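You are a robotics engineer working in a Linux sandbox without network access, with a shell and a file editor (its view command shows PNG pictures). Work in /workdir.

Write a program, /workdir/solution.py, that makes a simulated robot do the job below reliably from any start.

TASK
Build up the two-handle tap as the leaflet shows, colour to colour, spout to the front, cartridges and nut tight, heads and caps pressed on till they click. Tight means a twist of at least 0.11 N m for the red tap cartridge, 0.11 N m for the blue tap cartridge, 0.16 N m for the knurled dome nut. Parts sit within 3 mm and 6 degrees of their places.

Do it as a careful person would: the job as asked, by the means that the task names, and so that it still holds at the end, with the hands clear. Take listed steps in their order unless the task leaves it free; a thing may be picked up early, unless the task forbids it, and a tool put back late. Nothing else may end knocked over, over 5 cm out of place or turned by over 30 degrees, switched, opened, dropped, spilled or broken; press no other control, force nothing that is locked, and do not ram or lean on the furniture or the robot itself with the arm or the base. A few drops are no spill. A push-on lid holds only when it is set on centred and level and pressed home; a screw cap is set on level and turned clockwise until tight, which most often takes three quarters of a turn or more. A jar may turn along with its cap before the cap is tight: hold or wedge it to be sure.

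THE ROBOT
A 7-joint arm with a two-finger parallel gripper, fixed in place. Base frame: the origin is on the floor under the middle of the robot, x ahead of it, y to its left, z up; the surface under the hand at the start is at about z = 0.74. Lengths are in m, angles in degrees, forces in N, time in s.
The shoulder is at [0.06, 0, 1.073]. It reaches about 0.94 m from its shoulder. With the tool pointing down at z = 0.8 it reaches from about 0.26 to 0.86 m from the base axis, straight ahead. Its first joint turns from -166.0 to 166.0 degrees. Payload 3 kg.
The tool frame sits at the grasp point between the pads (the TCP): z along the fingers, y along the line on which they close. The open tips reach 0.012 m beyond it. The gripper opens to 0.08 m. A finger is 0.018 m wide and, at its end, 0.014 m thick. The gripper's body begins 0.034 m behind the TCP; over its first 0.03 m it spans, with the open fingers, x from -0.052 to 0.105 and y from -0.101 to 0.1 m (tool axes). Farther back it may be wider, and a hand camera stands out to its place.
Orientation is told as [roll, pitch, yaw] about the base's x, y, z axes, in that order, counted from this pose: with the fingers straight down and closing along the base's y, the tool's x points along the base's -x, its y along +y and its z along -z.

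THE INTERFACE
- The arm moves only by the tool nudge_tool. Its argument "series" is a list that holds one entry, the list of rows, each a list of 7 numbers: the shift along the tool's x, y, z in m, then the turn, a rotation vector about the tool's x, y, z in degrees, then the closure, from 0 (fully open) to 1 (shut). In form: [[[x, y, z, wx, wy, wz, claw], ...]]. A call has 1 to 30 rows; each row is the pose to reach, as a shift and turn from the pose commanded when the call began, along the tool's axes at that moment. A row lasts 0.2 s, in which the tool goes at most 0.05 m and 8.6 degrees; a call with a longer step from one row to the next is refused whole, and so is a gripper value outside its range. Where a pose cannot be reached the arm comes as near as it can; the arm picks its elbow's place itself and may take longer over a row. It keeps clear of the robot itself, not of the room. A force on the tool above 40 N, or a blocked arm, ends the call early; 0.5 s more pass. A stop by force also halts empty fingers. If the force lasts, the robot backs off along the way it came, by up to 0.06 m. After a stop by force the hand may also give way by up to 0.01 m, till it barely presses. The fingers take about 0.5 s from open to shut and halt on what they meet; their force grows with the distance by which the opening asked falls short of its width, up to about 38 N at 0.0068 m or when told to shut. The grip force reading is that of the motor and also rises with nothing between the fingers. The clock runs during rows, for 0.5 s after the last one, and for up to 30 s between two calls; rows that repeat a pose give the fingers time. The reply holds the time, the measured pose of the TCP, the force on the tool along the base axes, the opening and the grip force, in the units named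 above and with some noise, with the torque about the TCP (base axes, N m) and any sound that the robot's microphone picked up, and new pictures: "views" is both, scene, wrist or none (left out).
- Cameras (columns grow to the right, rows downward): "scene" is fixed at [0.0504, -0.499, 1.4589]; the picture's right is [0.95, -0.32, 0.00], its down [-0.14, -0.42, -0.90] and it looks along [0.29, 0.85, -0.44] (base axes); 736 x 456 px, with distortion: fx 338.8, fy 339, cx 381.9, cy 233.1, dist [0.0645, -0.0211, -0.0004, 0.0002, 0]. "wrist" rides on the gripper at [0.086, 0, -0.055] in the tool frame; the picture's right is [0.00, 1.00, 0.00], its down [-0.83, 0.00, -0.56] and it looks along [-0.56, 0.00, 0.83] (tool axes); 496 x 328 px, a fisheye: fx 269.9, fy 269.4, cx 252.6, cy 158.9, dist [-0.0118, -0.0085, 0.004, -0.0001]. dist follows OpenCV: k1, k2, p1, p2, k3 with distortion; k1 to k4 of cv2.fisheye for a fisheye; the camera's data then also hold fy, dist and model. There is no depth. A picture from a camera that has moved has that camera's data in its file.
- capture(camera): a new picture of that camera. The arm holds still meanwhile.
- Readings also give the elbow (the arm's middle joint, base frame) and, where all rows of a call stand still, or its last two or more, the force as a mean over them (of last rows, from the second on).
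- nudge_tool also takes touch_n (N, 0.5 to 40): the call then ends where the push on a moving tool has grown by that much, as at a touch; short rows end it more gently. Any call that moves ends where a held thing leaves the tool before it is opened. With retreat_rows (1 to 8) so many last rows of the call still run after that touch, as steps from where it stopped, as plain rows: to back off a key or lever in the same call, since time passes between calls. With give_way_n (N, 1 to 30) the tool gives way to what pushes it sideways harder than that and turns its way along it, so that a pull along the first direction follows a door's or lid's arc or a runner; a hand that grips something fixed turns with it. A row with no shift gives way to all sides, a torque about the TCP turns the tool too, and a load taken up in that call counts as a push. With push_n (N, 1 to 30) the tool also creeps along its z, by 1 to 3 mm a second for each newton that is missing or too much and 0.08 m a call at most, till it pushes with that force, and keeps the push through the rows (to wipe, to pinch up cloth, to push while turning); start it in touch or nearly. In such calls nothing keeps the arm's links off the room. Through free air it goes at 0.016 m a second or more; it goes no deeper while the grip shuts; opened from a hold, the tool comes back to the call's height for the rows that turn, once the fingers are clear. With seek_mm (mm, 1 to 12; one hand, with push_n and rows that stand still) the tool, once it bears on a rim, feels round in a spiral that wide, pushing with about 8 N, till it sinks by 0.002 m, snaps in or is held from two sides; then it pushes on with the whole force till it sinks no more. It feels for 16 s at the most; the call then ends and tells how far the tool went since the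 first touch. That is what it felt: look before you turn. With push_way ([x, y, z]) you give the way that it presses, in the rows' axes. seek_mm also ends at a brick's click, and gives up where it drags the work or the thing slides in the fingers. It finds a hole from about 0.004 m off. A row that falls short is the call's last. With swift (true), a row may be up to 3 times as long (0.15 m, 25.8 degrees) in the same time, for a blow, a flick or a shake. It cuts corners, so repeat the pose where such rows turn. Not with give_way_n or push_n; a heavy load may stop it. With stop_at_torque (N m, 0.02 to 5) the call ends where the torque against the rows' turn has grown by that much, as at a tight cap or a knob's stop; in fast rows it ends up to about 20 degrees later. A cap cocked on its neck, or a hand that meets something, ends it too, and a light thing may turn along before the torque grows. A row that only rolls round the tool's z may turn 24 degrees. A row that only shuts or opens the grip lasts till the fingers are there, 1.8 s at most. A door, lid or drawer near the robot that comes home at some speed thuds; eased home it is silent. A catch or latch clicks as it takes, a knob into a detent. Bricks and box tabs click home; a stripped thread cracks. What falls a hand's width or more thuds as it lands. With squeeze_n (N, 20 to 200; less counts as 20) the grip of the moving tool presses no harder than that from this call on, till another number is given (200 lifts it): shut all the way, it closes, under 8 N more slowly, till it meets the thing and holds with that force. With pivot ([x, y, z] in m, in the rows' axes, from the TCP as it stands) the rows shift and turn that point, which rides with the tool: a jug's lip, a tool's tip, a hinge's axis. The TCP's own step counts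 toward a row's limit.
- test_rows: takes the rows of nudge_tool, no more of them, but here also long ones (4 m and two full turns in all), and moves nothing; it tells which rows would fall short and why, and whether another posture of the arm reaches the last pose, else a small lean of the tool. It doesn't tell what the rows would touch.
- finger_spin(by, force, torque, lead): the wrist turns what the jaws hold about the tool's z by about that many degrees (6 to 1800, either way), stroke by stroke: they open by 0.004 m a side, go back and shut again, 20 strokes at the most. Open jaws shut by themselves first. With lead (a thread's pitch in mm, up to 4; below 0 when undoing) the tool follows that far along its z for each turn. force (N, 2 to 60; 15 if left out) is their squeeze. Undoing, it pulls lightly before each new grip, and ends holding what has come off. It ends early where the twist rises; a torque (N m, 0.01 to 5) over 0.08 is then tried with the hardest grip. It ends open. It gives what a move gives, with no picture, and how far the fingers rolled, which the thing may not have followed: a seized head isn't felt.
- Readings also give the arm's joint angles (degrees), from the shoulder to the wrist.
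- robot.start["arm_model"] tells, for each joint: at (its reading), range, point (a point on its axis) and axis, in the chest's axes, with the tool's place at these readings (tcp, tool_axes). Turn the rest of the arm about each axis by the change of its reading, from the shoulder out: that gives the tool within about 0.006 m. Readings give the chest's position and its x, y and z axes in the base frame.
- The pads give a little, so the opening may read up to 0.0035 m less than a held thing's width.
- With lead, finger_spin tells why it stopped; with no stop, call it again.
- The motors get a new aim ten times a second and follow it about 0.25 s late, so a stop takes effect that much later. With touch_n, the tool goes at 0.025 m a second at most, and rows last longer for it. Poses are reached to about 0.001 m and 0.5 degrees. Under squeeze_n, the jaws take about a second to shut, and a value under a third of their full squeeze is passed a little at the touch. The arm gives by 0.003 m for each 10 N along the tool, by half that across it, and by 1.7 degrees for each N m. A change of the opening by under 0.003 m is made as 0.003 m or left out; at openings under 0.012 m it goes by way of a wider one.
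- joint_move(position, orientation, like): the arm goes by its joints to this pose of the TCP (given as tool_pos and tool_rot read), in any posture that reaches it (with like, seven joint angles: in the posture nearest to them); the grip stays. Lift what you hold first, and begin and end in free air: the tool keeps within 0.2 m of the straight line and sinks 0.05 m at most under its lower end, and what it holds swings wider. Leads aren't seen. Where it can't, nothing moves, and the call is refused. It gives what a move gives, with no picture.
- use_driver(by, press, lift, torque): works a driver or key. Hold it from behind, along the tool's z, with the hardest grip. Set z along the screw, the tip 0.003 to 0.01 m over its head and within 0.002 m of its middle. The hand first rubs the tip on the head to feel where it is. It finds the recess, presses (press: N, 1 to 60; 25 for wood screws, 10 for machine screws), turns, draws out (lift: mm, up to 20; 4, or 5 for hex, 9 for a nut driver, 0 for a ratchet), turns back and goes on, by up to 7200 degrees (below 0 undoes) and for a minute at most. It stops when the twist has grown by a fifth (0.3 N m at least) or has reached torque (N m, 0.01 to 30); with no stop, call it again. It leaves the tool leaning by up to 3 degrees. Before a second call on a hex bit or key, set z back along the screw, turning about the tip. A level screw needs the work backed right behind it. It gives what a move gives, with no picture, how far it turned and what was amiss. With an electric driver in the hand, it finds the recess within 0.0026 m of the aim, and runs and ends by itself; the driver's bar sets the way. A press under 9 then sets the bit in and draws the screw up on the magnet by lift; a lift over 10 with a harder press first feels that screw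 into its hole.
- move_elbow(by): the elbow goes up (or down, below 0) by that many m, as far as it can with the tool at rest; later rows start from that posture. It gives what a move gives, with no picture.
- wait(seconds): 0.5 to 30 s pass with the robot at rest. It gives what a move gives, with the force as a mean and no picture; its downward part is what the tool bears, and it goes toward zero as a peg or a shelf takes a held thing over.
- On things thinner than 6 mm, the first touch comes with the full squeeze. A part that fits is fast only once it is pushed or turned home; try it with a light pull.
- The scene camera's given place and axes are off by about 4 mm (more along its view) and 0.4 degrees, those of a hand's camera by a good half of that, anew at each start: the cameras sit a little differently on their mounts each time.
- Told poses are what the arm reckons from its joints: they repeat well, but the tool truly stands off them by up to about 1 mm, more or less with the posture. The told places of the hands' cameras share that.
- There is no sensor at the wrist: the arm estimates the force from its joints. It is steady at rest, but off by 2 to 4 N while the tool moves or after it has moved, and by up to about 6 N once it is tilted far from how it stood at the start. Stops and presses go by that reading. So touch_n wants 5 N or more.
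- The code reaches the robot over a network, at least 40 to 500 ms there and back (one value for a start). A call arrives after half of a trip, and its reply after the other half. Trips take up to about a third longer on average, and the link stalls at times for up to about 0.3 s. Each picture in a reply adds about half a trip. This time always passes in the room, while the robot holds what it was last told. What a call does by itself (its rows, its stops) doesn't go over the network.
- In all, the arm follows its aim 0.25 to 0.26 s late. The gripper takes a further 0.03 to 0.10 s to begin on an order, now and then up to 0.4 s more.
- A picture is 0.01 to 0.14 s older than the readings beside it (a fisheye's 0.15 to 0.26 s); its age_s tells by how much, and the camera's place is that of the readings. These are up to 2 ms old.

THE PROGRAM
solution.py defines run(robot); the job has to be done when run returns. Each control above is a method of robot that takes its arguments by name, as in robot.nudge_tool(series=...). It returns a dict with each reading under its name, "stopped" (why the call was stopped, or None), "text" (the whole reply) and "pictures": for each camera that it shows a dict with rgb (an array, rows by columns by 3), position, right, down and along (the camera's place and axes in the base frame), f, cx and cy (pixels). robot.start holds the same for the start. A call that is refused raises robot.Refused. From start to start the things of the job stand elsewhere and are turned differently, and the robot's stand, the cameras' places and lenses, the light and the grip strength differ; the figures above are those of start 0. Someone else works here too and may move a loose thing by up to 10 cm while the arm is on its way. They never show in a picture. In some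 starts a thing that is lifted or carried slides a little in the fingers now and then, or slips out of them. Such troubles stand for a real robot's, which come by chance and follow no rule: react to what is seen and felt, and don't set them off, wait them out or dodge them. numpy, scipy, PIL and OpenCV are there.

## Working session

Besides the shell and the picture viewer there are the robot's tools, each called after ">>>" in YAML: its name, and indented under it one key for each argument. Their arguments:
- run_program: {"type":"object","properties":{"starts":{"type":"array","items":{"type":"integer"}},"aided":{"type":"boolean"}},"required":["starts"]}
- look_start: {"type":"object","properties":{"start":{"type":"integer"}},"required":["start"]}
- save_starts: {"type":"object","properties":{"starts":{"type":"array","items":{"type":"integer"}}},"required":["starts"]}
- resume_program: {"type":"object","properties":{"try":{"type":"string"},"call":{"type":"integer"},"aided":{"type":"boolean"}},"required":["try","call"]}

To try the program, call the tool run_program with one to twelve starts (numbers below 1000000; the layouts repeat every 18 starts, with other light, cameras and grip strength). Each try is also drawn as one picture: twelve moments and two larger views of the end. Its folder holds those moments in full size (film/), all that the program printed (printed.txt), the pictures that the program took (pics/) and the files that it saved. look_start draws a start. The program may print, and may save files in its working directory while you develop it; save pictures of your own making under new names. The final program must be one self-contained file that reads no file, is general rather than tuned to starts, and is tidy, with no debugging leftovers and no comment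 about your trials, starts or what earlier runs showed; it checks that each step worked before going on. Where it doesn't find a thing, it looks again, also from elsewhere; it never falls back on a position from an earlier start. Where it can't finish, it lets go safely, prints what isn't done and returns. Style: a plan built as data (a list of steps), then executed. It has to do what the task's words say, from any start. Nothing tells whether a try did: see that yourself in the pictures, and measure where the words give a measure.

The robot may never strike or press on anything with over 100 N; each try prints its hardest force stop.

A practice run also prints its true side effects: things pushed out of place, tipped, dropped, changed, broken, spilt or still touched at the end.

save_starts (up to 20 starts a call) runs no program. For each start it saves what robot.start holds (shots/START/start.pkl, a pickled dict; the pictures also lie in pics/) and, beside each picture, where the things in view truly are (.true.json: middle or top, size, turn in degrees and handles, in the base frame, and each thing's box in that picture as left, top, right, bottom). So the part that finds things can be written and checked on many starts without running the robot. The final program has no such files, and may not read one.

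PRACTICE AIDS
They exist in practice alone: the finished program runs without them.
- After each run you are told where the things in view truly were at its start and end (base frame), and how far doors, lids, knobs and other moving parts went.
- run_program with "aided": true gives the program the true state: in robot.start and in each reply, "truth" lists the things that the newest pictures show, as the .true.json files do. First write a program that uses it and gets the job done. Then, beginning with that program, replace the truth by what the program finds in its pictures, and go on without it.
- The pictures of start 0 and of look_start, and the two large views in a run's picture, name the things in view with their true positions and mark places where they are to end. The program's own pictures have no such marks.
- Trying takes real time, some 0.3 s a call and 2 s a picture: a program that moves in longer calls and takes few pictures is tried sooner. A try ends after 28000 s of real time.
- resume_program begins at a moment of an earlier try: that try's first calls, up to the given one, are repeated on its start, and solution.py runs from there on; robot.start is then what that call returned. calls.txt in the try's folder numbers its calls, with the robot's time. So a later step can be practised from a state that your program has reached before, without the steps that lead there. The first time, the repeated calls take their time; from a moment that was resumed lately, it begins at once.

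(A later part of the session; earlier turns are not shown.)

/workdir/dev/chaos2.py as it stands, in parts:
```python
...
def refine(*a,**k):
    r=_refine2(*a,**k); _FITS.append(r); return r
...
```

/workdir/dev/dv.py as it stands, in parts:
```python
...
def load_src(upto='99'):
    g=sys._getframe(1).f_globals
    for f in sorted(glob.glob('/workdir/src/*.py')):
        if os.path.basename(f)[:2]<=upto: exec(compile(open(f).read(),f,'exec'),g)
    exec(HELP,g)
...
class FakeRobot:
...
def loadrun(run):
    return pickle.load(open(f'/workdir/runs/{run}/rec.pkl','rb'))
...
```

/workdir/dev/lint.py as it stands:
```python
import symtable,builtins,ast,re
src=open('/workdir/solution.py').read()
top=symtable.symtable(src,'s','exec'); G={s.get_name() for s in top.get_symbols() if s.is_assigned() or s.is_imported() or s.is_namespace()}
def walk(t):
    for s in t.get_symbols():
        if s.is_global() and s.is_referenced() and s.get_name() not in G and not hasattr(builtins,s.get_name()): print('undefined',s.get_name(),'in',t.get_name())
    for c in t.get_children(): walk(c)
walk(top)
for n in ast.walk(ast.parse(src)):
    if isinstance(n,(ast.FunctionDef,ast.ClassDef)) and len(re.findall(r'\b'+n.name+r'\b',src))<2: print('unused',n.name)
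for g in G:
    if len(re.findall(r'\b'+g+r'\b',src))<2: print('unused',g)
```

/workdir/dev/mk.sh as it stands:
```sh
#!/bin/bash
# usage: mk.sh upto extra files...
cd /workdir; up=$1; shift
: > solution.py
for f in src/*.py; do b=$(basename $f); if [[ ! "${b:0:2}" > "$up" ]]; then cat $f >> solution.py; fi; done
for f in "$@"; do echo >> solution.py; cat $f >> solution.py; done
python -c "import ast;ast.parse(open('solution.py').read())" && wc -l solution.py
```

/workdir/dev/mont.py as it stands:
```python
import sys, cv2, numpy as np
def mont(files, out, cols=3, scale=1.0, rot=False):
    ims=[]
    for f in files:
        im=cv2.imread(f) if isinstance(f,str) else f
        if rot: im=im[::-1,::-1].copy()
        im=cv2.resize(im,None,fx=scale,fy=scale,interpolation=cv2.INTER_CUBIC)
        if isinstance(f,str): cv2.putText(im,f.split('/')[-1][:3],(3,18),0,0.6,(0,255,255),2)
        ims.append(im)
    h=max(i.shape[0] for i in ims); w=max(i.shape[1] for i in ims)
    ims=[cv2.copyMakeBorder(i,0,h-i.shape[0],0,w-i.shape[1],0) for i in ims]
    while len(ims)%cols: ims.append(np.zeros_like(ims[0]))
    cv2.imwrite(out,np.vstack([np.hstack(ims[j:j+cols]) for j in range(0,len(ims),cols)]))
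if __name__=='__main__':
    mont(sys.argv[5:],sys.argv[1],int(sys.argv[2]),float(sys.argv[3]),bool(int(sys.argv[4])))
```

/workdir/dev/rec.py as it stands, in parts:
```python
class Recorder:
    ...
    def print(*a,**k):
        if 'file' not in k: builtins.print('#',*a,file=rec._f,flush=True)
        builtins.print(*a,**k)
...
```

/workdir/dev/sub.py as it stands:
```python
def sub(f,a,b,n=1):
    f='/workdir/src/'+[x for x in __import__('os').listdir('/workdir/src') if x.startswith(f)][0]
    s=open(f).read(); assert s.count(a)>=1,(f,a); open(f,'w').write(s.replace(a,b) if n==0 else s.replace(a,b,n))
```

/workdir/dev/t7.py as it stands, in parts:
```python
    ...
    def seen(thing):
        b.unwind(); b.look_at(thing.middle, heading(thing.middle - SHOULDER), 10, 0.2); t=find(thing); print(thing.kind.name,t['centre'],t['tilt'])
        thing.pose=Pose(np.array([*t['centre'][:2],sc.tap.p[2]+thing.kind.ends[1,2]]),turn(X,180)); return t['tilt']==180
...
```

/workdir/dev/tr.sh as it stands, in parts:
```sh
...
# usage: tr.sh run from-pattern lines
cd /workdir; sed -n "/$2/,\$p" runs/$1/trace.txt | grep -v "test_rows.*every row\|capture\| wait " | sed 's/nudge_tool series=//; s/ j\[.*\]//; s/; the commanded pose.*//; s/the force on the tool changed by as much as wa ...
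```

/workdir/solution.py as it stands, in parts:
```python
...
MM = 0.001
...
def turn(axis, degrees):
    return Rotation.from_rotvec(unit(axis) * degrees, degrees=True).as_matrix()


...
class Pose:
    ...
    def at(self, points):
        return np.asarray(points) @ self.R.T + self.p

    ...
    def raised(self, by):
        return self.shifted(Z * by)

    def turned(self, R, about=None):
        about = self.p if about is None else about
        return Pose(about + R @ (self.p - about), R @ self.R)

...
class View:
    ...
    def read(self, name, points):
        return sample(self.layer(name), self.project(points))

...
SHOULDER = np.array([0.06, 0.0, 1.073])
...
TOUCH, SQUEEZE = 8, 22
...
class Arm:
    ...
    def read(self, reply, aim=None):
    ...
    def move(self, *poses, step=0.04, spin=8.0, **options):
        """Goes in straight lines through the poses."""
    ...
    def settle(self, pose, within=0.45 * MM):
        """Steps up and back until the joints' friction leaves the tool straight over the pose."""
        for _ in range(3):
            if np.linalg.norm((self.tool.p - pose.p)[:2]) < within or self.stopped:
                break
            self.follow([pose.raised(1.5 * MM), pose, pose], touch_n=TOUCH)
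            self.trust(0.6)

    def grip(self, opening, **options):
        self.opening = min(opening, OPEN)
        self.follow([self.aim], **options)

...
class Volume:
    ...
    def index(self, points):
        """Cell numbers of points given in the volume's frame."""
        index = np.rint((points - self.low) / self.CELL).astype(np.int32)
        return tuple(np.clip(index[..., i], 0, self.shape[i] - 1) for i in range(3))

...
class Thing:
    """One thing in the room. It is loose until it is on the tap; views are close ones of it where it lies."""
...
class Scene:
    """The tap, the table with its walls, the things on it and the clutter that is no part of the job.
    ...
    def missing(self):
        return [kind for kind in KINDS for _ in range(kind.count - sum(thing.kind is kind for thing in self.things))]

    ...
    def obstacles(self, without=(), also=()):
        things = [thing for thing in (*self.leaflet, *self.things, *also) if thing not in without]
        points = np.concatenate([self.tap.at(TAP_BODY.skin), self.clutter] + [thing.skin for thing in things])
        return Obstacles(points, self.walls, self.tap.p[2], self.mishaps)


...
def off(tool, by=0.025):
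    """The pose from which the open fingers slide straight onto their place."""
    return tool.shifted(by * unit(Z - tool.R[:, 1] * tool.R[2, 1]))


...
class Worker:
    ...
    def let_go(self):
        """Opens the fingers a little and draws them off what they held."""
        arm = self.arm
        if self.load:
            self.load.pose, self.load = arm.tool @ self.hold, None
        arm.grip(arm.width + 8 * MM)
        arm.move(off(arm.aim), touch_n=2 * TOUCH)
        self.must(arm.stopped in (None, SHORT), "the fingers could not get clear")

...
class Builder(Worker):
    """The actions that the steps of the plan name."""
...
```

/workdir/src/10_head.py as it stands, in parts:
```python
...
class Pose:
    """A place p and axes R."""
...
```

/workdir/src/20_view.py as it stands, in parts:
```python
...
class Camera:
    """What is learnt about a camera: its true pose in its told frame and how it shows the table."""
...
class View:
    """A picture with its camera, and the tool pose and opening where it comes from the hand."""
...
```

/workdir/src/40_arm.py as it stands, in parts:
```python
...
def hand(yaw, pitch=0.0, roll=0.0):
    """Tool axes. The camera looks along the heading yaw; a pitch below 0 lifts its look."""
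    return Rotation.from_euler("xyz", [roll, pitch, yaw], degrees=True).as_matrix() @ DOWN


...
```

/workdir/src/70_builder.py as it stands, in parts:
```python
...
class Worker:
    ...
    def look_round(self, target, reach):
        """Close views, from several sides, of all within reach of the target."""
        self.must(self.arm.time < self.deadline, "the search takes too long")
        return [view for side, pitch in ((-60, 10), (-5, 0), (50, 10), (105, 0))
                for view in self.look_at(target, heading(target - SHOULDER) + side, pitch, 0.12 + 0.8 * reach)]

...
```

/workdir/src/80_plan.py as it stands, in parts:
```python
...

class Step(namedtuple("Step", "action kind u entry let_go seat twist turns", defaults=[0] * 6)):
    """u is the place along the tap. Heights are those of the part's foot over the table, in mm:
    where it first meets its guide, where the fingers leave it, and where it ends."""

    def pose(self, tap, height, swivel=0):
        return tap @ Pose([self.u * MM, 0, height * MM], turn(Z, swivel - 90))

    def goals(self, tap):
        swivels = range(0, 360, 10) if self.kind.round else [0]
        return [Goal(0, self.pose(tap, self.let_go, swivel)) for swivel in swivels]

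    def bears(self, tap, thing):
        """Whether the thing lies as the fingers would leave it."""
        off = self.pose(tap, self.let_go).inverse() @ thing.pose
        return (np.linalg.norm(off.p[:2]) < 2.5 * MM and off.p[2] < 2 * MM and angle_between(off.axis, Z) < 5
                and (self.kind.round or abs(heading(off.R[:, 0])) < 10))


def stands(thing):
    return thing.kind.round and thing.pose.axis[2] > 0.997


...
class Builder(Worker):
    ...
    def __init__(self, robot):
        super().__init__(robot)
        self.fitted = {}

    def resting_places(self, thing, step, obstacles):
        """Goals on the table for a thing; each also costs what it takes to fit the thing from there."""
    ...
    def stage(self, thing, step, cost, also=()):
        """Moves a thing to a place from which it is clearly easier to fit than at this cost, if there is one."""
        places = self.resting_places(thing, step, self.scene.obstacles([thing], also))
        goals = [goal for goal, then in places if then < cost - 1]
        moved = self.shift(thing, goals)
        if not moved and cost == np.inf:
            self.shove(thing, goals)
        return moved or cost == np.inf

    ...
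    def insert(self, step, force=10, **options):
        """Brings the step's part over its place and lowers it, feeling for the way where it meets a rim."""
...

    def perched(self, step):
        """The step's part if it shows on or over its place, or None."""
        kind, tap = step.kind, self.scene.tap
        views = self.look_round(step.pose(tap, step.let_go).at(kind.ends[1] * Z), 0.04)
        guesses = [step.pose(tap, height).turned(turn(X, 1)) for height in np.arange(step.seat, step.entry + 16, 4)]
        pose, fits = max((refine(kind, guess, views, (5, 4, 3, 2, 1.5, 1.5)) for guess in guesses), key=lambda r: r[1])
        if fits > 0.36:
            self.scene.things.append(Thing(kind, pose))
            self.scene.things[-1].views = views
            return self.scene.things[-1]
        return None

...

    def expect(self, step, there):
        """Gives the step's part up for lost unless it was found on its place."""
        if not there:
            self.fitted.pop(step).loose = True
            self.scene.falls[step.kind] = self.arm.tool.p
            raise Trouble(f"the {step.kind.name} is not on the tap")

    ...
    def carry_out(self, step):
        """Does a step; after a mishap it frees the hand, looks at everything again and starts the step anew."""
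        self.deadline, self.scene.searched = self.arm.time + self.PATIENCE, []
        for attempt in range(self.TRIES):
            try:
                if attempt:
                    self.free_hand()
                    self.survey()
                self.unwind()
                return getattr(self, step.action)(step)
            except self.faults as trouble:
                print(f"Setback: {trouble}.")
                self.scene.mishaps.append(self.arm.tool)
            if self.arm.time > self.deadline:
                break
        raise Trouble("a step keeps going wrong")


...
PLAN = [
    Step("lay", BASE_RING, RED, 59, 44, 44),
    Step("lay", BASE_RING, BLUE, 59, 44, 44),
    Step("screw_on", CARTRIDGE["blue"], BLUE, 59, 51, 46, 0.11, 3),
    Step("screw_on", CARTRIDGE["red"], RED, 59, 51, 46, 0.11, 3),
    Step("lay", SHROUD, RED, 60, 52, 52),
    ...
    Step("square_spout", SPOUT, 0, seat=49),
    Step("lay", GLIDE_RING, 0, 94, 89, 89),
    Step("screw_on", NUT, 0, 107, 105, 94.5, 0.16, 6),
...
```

```bash
cd /workdir; grep -E "^(311|400|500|600) nudge" runs/051_start100/trace.txt | grep -o "j\[[^]]*\]"; sed -n '/Setback: the red cartridge can/,$p' runs/051_start100/trace.txt | grep -E "^# >>|joint_move" | head -12 | cut -c1-120; cd dev; cat > t_p.py <<'E'
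from dv import *; load_src()
import re
for st in map(int,sys.argv[1:]):
    run=f'051_start{st}'; rec=loadrun(run); d=rec['dump'][-1][4]; tap=Pose(*d['tap']); cam=Camera(Pose(*d['mount']),d['tint']); seen=set()
    for l in open(f'/workdir/runs/{run}/trace.txt'):
        m=re.match(r'# PERCH (\w+) (.*?) (-?\d+) ([\d.]+) pics (\d+)\.\.(\d+) fits ([\d.]+)',l)
        if not m or (m[1],m[2],m[3]) in seen: continue
        seen.add((m[1],m[2],m[3]))
        step=next(s for s in PLAN if s.kind.name==m[2] and s.u==int(m[3]) and s.seat==float(m[4]) and s.entry)
        views=[]
        for n,r in rec['pics'][int(m[5]):int(m[6])]:
            roll,pitch,yaw=r['tool_rot']; views.append(View(r['pictures']['wrist'],cam,Pose(r['tool_pos'],hand(yaw,pitch,roll)),r['gripper_width']))
        out=[]
        for h in sorted({step.seat,step.let_go,(step.let_go+step.seat)/2}):
            p,f=refine(step.kind,step.pose(tap,h),views,(2,1.5,1.5)); out.append(f'{h}:{f:.2f}/{np.linalg.norm((p.p-step.pose(tap,h).p))*1e3:.1f}')
        print(m[2].split()[-1],m[1],st,'free',m[7],*out,l.split('true')[1].strip()[7:],flush=True)
E
(OMP_NUM_THREADS=1 timeout 100 python t_p.py 100 101 102 103 104 107 > o1.txt 2>&1 & OMP_NUM_THREADS=1 timeout 100 python t_p.py 105 106 108 109 > o2.txt 2>&1; wait); sort o1.txt o2.txt | cut -c1-130
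```

```text
j[28, 28, 17, 118, -14, 36, -96]
# >> free_hand [1639s]
# >> let_go [1639s]
# >> survey [1642s]
# >> unwind [1643s]
# >> unwind [1688s]
# >> unwind [1688s]
# >> screw_on red cartridge@-90 [1688s]
# >> insert red cartridge@-90 [1688s]
# >> inspect red cartridge [1688s]
# >> stage red cartridge red cartridge@-90  [1748s]
# >> shove red cartridge  [1802s]
# >> inspect red cartridge [1823s]
cap dry 100 free 0.24 107.6:0.18/1.3 109.3:0.21/1.2 111:0.20/0.6 [-164.,  -77.,    8.]), 0.0, 0)
cap dry 105 free 0.26 107.6:0.13/1.0 109.3:0.14/0.4 111:0.19/0.7 [-108., -176.,    7.]), 0.0, 0)
cap dry 108 free 0.24 107.6:0.15/1.5 109.3:0.18/1.4 111:0.17/0.4 [ 200., -218.,    8.]), 0.0, 0)
cap dry 109 free 0.18 107.6:0.11/1.0 109.3:0.10/0.5 111:0.13/0.7 [ 200., -219.,    8.]), 0.0, 0)
cap dry 109 free 0.24 107.6:0.15/1.3 109.3:0.18/1.1 111:0.20/1.3 [-100., -120.,    8.]), 0.0, 0)
cap real 105 free 0.70 107.6:0.72/0.3 109.3:0.70/0.3 111:0.67/0.6 [-90.,  -0., 117.]), 109.0, 0)
cap real 106 free 0.70 107.6:0.72/0.3 109.3:0.71/0.2 111:0.68/0.1 [-89.,  -0., 118.]), 109.0, 0)
cap real 109 free 0.64 107.6:0.66/0.2 109.3:0.64/0.4 111:0.62/0.2 [-90.,   0., 118.]), 109.0, 0)
cartridge dry 101 free 0.36 46:0.35/0.8 48.5:0.35/0.1 51:0.33/0.7 [-270.,   15.,   31.]), 3.0, 0)
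cartridge dry 101 free 0.40 46:0.40/1.0 48.5:0.40/0.7 51:0.40/0.2 [-210.,   15.,   31.]), 3.0, 0)
cartridge dry 105 free 0.40 46:0.38/0.7 48.5:0.37/0.7 51:0.39/0.3 [-272.,   14.,   30.]), 3.0, 0)
cartridge dry 105 free 0.42 46:0.40/0.8 48.5:0.40/0.9 51:0.40/0.6 [-176.,   -9.,   10.]), -7.0, 102)
cartridge dry 107 free 0.41 46:0.40/1.0 48.5:0.41/0.9 51:0.40/0.2 [-165.,    3.,   10.]), -7.0, 102)
cartridge dry 109 free 0.39 46:0.36/0.4 48.5:0.39/0.8 51:0.38/0.9 [-268.,   -5.,   31.]), 3.0, 0)
cartridge dry 109 free 0.39 46:0.38/1.1 48.5:0.39/0.8 51:0.39/0.5 [-209.,   -9.,   31.]), 3.0, 0)
cartridge real 105 free 0.50 46:0.45/0.3 48.5:0.49/0.4 51:0.50/0.2 [-90.,  -0.,  78.]), 51.0, 0)
head dry 102 free 0.20 86:0.18/0.6 87.0:0.17/0.4 88:0.18/0.3 [ 120., -103.,   14.]), 0.0, 0)
head dry 106 free 0.20 86:0.18/0.3 87.0:0.18/0.2 88:0.19/0.5 [ 316., -201.,   15.]), 0.0, 0)
head dry 108 free 0.17 86:0.15/0.3 87.0:0.16/0.2 88:0.17/0.1 [119., -99.,  15.]), 0.0, 0)
head dry 108 free 0.19 86:0.16/0.3 87.0:0.17/0.1 88:0.18/0.0 [-201., -100.,   15.]), 0.0, 0)
head dry 109 free 0.20 86:0.18/0.6 87.0:0.17/0.3 88:0.17/0.3 [-180., -220.,   15.]), 0.0, 0)
head real 101 free 0.22 86:0.19/0.3 87.0:0.19/0.2 88:0.19/0.4 [-96.,  70.,  24.]), -7.0, 124)
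head real 107 free 0.21 86:0.19/0.6 87.0:0.19/0.5 88:0.19/0.3 [133.,  57.,  36.]), 11.0, 106)
nut dry 106 free 0.30 94.5:0.24/0.6 99.75:0.23/0.1 105:0.24/1.3 [ 136., -149.,   13.]), 0.0, 0)
nut dry 109 free 0.28 94.5:0.23/1.0 99.75:0.21/0.2 105:0.19/0.4 [ 195., -112.,   13.]), 0.0, 0)
ring dry 100 free 0.35 44:0.27/0.9 [-227.,  -75.,    5.]), 0.0, 0)
ring dry 101 free 0.32 44:0.18/0.5 55.0:0.24/0.2 66:0.23/0.3 [  44., -128.,    3.]), 0.0, 0)
ring dry 102 free 0.47 89:0.44/0.6 [ 0., -1., 47.]), 44.0, 0)
ring dry 105 free 0.36 44:0.28/0.5 [-181., -107.,    4.]), 0.0, 0)
ring dry 105 free 0.40 44:0.34/0.6 [-91.,   0.,  48.]), 44.0, 0)
ring dry 106 free 0.39 44:0.35/0.9 [-89.,  -0.,  49.]), 44.0, 0)
ring dry 107 free 0.36 44:0.28/0.7 [-227., -187.,    4.]), 0.0, 0)
ring dry 108 free 0.37 44:0.32/0.4 [-90.,   1.,  49.]), 44.0, 0)
ring dry 109 free 0.45 89:0.44/0.7 [ 0., -0., 48.]), 44.0, 0)
ring real 101 free 0.56 89:0.54/0.6 [-1.,  0., 93.]), 89.0, 2)
ring real 103 free 0.51 44:0.46/0.4 [-89.,  -0.,  48.]), 44.0, 0)
ring real 104 free 0.49 44:0.46/0.8 [91.,  1., 48.]), 44.0, 0)
ring real 107 free 0.50 44:0.44/0.7 [-91.,   1.,  48.]), 44.0, 0)
ring real 109 free 0.45 44:0.41/0.9 [-90.,  -1.,  49.]), 44.0, 0)
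shroud dry 100 free 0.34 52:0.26/0.2 [-90.,   0.,  69.]), 52.0, 0)
shroud dry 105 free 0.38 52:0.27/0.1 [-91.,   0.,  68.]), 52.0, 0)
shroud dry 109 free 0.33 52:0.25/0.3 [-309.,  -81.,   17.]), 0.0, 0)
shroud real 100 free 0.36 52:0.26/0.4 [89.,  1., 74.]), 52.0, 9)
shroud real 102 free 0.43 52:0.43/0.7 [90.,  1., 68.]), 52.0, 0)
shroud real 105 free 0.47 52:0.47/0.9 [90.,  0., 68.]), 52.0, 0)
spout dry 100 free 0.18 49:0.17/0.7 [286.,  39.,  55.]), 14.0, 0)
spout dry 102 free 0.19 49:0.18/1.2 [277., -77.,  28.]), -34.0, 18)
```

```bash
cd /workdir; cp -r src old/src_i; cd dev; python - <<'E'
from sub import sub
import re
sub('80','''class Step(namedtuple("Step", "action kind u entry let_go seat twist turns", defaults=[0] * 6)):
    """u is the place along the tap. Heights are those of the part's foot over the table, in mm:
    where it first meets its guide, where the fingers leave it, and where it ends."""
''','''class Step(namedtuple("Step", "action kind u entry let_go seat twist turns least", defaults=[0] * 6 + [0.38])):
    """u is the place along the tap. Heights are those of the part's foot over the table, in mm:
    where it first meets its guide, where the fingers leave it, and where it ends.

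    least is the agreement with pictures that tells the part on its place from the empty place.
    """
''')
s=open('../src/80_plan.py').read()
a=s.index('\n    def bears('); b=s.index('\n\ndef stands(')
s=s[:a]+s[b:]
a=s.index('    def perched('); b=s.index('    def expect(')
s=s[:a]+'''    def landed(self, step):
        """The step's part if it has fallen right onto its place. If it is perched askew there, it is only mapped."""
        kind, tap = step.kind, self.scene.tap
        views = self.look_round(step.pose(tap, step.let_go).at(kind.ends[1] * Z), 0.04)
        seated = [step.pose(tap, height) for height in (step.seat, step.let_go)]
        perched = [step.pose(tap, height).turned(turn(X, 1)) for height in np.arange(step.seat, step.entry + 16, 4)]
        for guesses, coarse, margin in ((seated, (), 0), (perched, (5, 4, 3), 0.06)):
            pose, fits = max((refine(kind, guess, views, (*coarse, 2, 1.5, 1.5)) for guess in guesses),
                             key=lambda result: result[1])
            if fits > step.least + margin:
                thing = Thing(kind, pose)
                thing.views = views
                self.scene.things.append(thing)
                return thing if guesses is seated else None
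        return None

    def mount(self, step, **push):
        """The step's part, which is put on its place unless it is there already."""
        scene, kind, thing = self.scene, step.kind, self.fitted.get(step)
        if thing:
            return thing
        fell = scene.falls.get(kind, SHOULDER)
        if kind in scene.missing() and np.linalg.norm((fell - step.pose(scene.tap, 0).p)[:2]) < 0.05:
            thing = self.landed(step)
        if not thing:
            self.insert(step, **push)
            thing = self.load
            self.arm.move(self.arm.aim.raised(0.3 * MM))
            self.let_go()
        thing.pose, thing.loose = step.pose(scene.tap, step.let_go if step.turns else step.seat), False
        self.fitted[step] = thing
        return thing

'''+s[b:]
open('../src/80_plan.py','w').write(s)
sub('80','''BLUE, 59, 51, 46, 0.11, 3),''','''BLUE, 59, 51, 46, 0.11, 3, least=0.45),''')
sub('80','''RED, 59, 51, 46, 0.11, 3),''','''RED, 59, 51, 46, 0.11, 3, least=0.45),''')
sub('80','''0, 94, 89, 89),''','''0, 94, 89, 89, least=0.49),''')
sub('80','''        self.fitted = {}
''','''        self.fitted, self.tried = {}, []
''')
sub('80','''        """Moves a thing to a place from which it is clearly easier to fit than at this cost, if there is one."""
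        places = self.resting_places(thing, step, self.scene.obstacles([thing], also))
        goals = [goal for goal, then in places if then < cost - 1]
''','''        """Moves a thing to a new place from which it is clearly easier to fit than at this cost, if there is one."""
        ends, places = thing.kind.ends, self.resting_places(thing, step, self.scene.obstacles([thing], also))
        self.tried.append(thing.pose.at(ends))
        goals = [goal for goal, then in places
                 if then < cost - 1 and np.abs(self.tried - goal.pose.at(ends)).max((1, 2)).min() > 0.01]
''')
sub('80','''        self.deadline, self.scene.searched = self.arm.time + self.PATIENCE, []
''','''        self.deadline, self.scene.searched, self.tried = self.arm.time + self.PATIENCE, [], []
''')
sub('70','''        """Opens the fingers a little and draws them off what they held."""
        arm = self.arm
''','''        """Opens the fingers a little, wider where one is caught and drags the hand aside, and draws them off."""
        arm, place = self.arm, self.arm.tool.p
''')
sub('70','''        arm.grip(arm.width + 8 * MM)
        arm.move(off(arm.aim), touch_n=2 * TOUCH)
''','''        for _ in range(3):
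            arm.grip(arm.width + 8 * MM)
            if np.linalg.norm((arm.tool.p - place)[:2]) < 1.7 * MM:
                break
        arm.move(off(arm.aim), touch_n=2 * TOUCH)
''')
E
cd ..; dev/mk.sh 99; python dev/lint.py; awk 'length>120' solution.py; sed -n '/^def refine/,/^def /p' src/30_fit.py | head -50; grep -n "class Thing" -A32 src/*.py | cut -d- -f3- | head -45; for s in "105 1405" "108 458" "106 434" "102 432"; do set -- $s; echo == $s; grep -B3 -A1 "^$2 nudge" runs/051_start$1/trace.txt | grep -v test_rows | sed 's/nudge_tool series=//; s/ j\[.*\]//' | cut -c1-190; done
```

```text
2189 solution.py
unused run
unused __matmul__
unused run
src/55_find.py:153:class Thing:
    """One thing in the room. It is loose until it is on the tap; views are close ones of it where it lies."""

    def __init__(self, kind, pose):
        self.kind, self.pose, self.loose, self.views = kind, pose, True, []

    @property
    def middle(self):
        return self.pose.at(self.kind.middle)

    @property
    def skin(self):
        return self.pose.at(self.kind.shape.skin)

    @property
    def level(self):
        """Whether it is a round thing that stands on its foot or on its top."""
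        return self.kind.round and abs(self.pose.axis[2]) > 0.99

    def overlaps(self, other):
        a, b = sorted((self, other), key=lambda thing: thing.kind.size)
        if {a.kind, b.kind} == {SPOUT, REST} or b.kind is BLOCK and a.kind in CARTRIDGE.values():
            return False
        apart = cKDTree(b.skin).query(a.skin[::3])[0]
        return np.mean(apart < 4 * MM) > 0.3 or b.kind.round and np.linalg.norm(a.middle - b.middle) < 0.6 * b.kind.size


def detect(volume, views, wanted, allowed, known=()):
    """Things of the wanted kinds (a kind is listed as often as it is wanted), the clearest first."""
    tries = []
    for kind in dict.fromkeys(wanted):
        for merit, pose in volume.search(kind, allowed, wanted.count(kind) + 4):
            pose, fits = refine(kind, pose, best_views(kind, pose, views))
== 105 1405
1404 30rows claw1.00 touch_n=20.0 t2145.6 p[0.7645, 0.1249, 0.802] r[-6.8, 3.1, 23.6] F[-0.8, 1.4, -2.1] Tz0.0 w0.0359 
# HELD swivel spout [-0.01 -0.03 -0.82] 0
1405 30rows claw1.00 touch_n=20.0 t2157.3 p[0.7165, 0.2821, 0.8904] r[-0.8, 10.0, 75.8] F[-0.6, -0.9, -2.1] Tz-0.05 w0.0346 
#   SLID swivel spout call 1405 [-17.31   9.11  13.39] 7 w 0.0346
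== 108 458
457 30rows claw1.00 touch_n=20.0 t1025.1 p[0.4071, 0.1148, 0.7895] r[-13.0, 48.1, -2.3] F[-0.8, -0.1, -0.2] Tz-0.25 w0.0346 
# HELD swivel spout [-9.14  3.07 -1.52] 13
458 1rows claw1.00 touch_n=20.0 t1026.5 p[0.4009, 0.1133, 0.7915] r[-16.1, 49.7, -4.8] F[-1.0, 0.2, -0.6] Tz-0.07 w0.0346 
#   SLID swivel spout call 458 [-8.06  2.9  -1.76] 11 w 0.0346
== 106 434
433 30rows claw1.00 touch_n=20.0 t779.9 p[0.3024, -0.3999, 0.7709] r[-0.1, 4.6, -54.5] F[1.1, 0.2, -1.8] Tz0.17 w0.0439 
# HELD blue tap head [-0.17 -0.38 -1.57] -1
434 23rows claw1.00 touch_n=20.0 t788.6 p[0.3254, -0.5694, 0.7712] r[-0.3, 5.1, -76.6] F[-0.8, -0.6, -0.6] Tz-0.02 w0.0432 
#   SLID blue tap head call 434 [ 3.05 -0.25 12.07] 0 w 0.0432
== 102 432
430 30rows claw1.00 touch_n=20.0 t711.3 p[0.361, 0.3359, 0.7906] r[-0.1, -0.3, 89.5] F[-2.2, 0.6, -1.4] Tz0.11 w0.0367 
# HELD valve shroud [-2.06 -0.01 11.34] 0
431 30rows claw1.00 touch_n=20.0 t722.3 p[0.4984, 0.1727, 0.7891] r[0.2, -0.4, 34.3] F[-2.0, 1.2, -1.1] Tz0.16 w0.0367 
432 20rows claw1.00 touch_n=20.0 t730.8 p[0.6339, 0.1757, 0.8796] r[1.1, -0.2, 16.7] F[-0.5, -0.6, -1.3] Tz0.03 w0.036 stopped in row 20: the force on the tool changed by as much as was aske
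#   SLID valve shroud call 432 [ 5.2  -0.67 13.3 ] 44 w 0.036
```

```bash
cd /workdir/dev; cat > t_p2.py <<'E'
from dv import *; load_src()
import re
for st in map(int,sys.argv[1:]):
    run=f'051_start{st}'; rec=loadrun(run); d=rec['dump'][-1][4]; tap=Pose(*d['tap']); cam=Camera(Pose(*d['mount']),d['tint']); seen=set(); out=[]
    for l in open(f'/workdir/runs/{run}/trace.txt'):
        m=re.match(r'# PERCH (\w+) (.*?) (-?\d+) ([\d.]+) pics (\d+)\.\.(\d+) fits ([\d.]+)',l)
        if not m or (m[1],m[2],m[3]) in seen: continue
        seen.add((m[1],m[2],m[3]))
        step=next(s for s in PLAN if s.kind.name==m[2] and s.u==int(m[3]) and s.seat==float(m[4]) and s.entry)
        views=[]
        for n,r in rec['pics'][int(m[5]):int(m[6])]:
            roll,pitch,yaw=r['tool_rot']; views.append(View(r['pictures']['wrist'],cam,Pose(r['tool_pos'],hand(yaw,pitch,roll)),r['gripper_width']))
        w=Builder(FakeRobot(rec['start'])); w.scene=Scene(tap); w.look_round=lambda *a: views
        t=w.landed(step); out.append(f"{m[1]} {m[2]}:{'SEATED' if t else 'PERCHED' if w.scene.things else '-'}")
    print(st,', '.join(out))
E
(OMP_NUM_THREADS=1 timeout 200 python t_p2.py 100 101 102 103 104 105 106 107 108 109 > o1.txt 2>&1 & OMP_NUM_THREADS=1 timeout 200 python t_cf.py 2 5 11 > o2.txt 2>&1; wait); cat o1.txt o2.txt | cut -c1-700; cd ..; dev/mk.sh 99; cp solution.py old/solution_052.py; cp -r src old/src_j; tail -22 solution.py | head -8
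```

```text
100 dry base ring:-, dry shroud:-, real shroud:-, dry spout:-, dry red cap:-
101 dry blue cartridge:-, dry red cartridge:-, dry glide ring:-, real glide ring:SEATED, real red head:-
102 real shroud:SEATED, dry spout:-, dry glide ring:-, dry blue head:-
103 real base ring:SEATED
104 real base ring:SEATED
105 dry base ring:-, dry base ring:-, dry blue cartridge:-, dry red cartridge:-, real red cartridge:SEATED, dry shroud:-, real shroud:SEATED, dry red cap:-, real red cap:SEATED
106 dry base ring:-, dry dome nut:-, dry blue head:-, real red cap:SEATED
107 dry base ring:-, real base ring:SEATED, dry red cartridge:-, real blue head:-
108 dry base ring:-, dry red head:-, dry blue head:-, dry blue cap:-
109 real base ring:SEATED, dry blue cartridge:-, dry red cartridge:-, dry shroud:-, dry glide ring:-, dry dome nut:-, dry red head:-, dry red cap:-, real red cap:SEATED, dry blue cap:-
2 [glide ring [ -58. -124.]>[-240.  -60.] r36] [red head [ -28. -195.]>[-260. -160.] r39] [blue head [-168. -221.]>[ 100. -180.] r42] [blue cap [  -2. -135.]>[ 200. -200.] r67] 15s glide ring c2.7 r517 dome nut c0.5 r470 red head c0.3 r361 blue head c0.4 r338 red cap c1.7 r435 blue cap c1.7 r419
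5 [glide ring stays] [red head [  12. -218.]>[-240. -120.] r114] [blue head [ -54. -197.]>[ 180. -200.] r46] [blue cap [-114. -153.]>[ 140. -140.] r41] 18s glide ring c3.1 r534 dome nut c0.5 r443 red head c0.3 r366 blue head c0.4 r332 red cap c1.7 r417 blue cap c1.7 r392
11 [glide ring [  45. -129.]>[-200. -160.] r61] [red head [ -12. -199.]>[-280. -100.] r76] [blue head [-101. -201.]>[  60. -220.] r25] [blue cap [-27. -88.]>[ -60. -220.] r23] 24s glide ring c2.9 r468 dome nut c0.7 r425 red head c0.4 r336 blue head c1.4 r503 red cap c2.0 r398 blue cap c3.3 r839
2189 solution.py
    Step("click_on", HEAD["red"], RED, 100, 88, 86),
    Step("click_on", HEAD["blue"], BLUE, 100, 88, 86),
    Step("click_on", CAP["red"], RED, 114, 111, 107.6),
    Step("click_on", CAP["blue"], BLUE, 114, 111, 107.6),
]


def run(robot):
```

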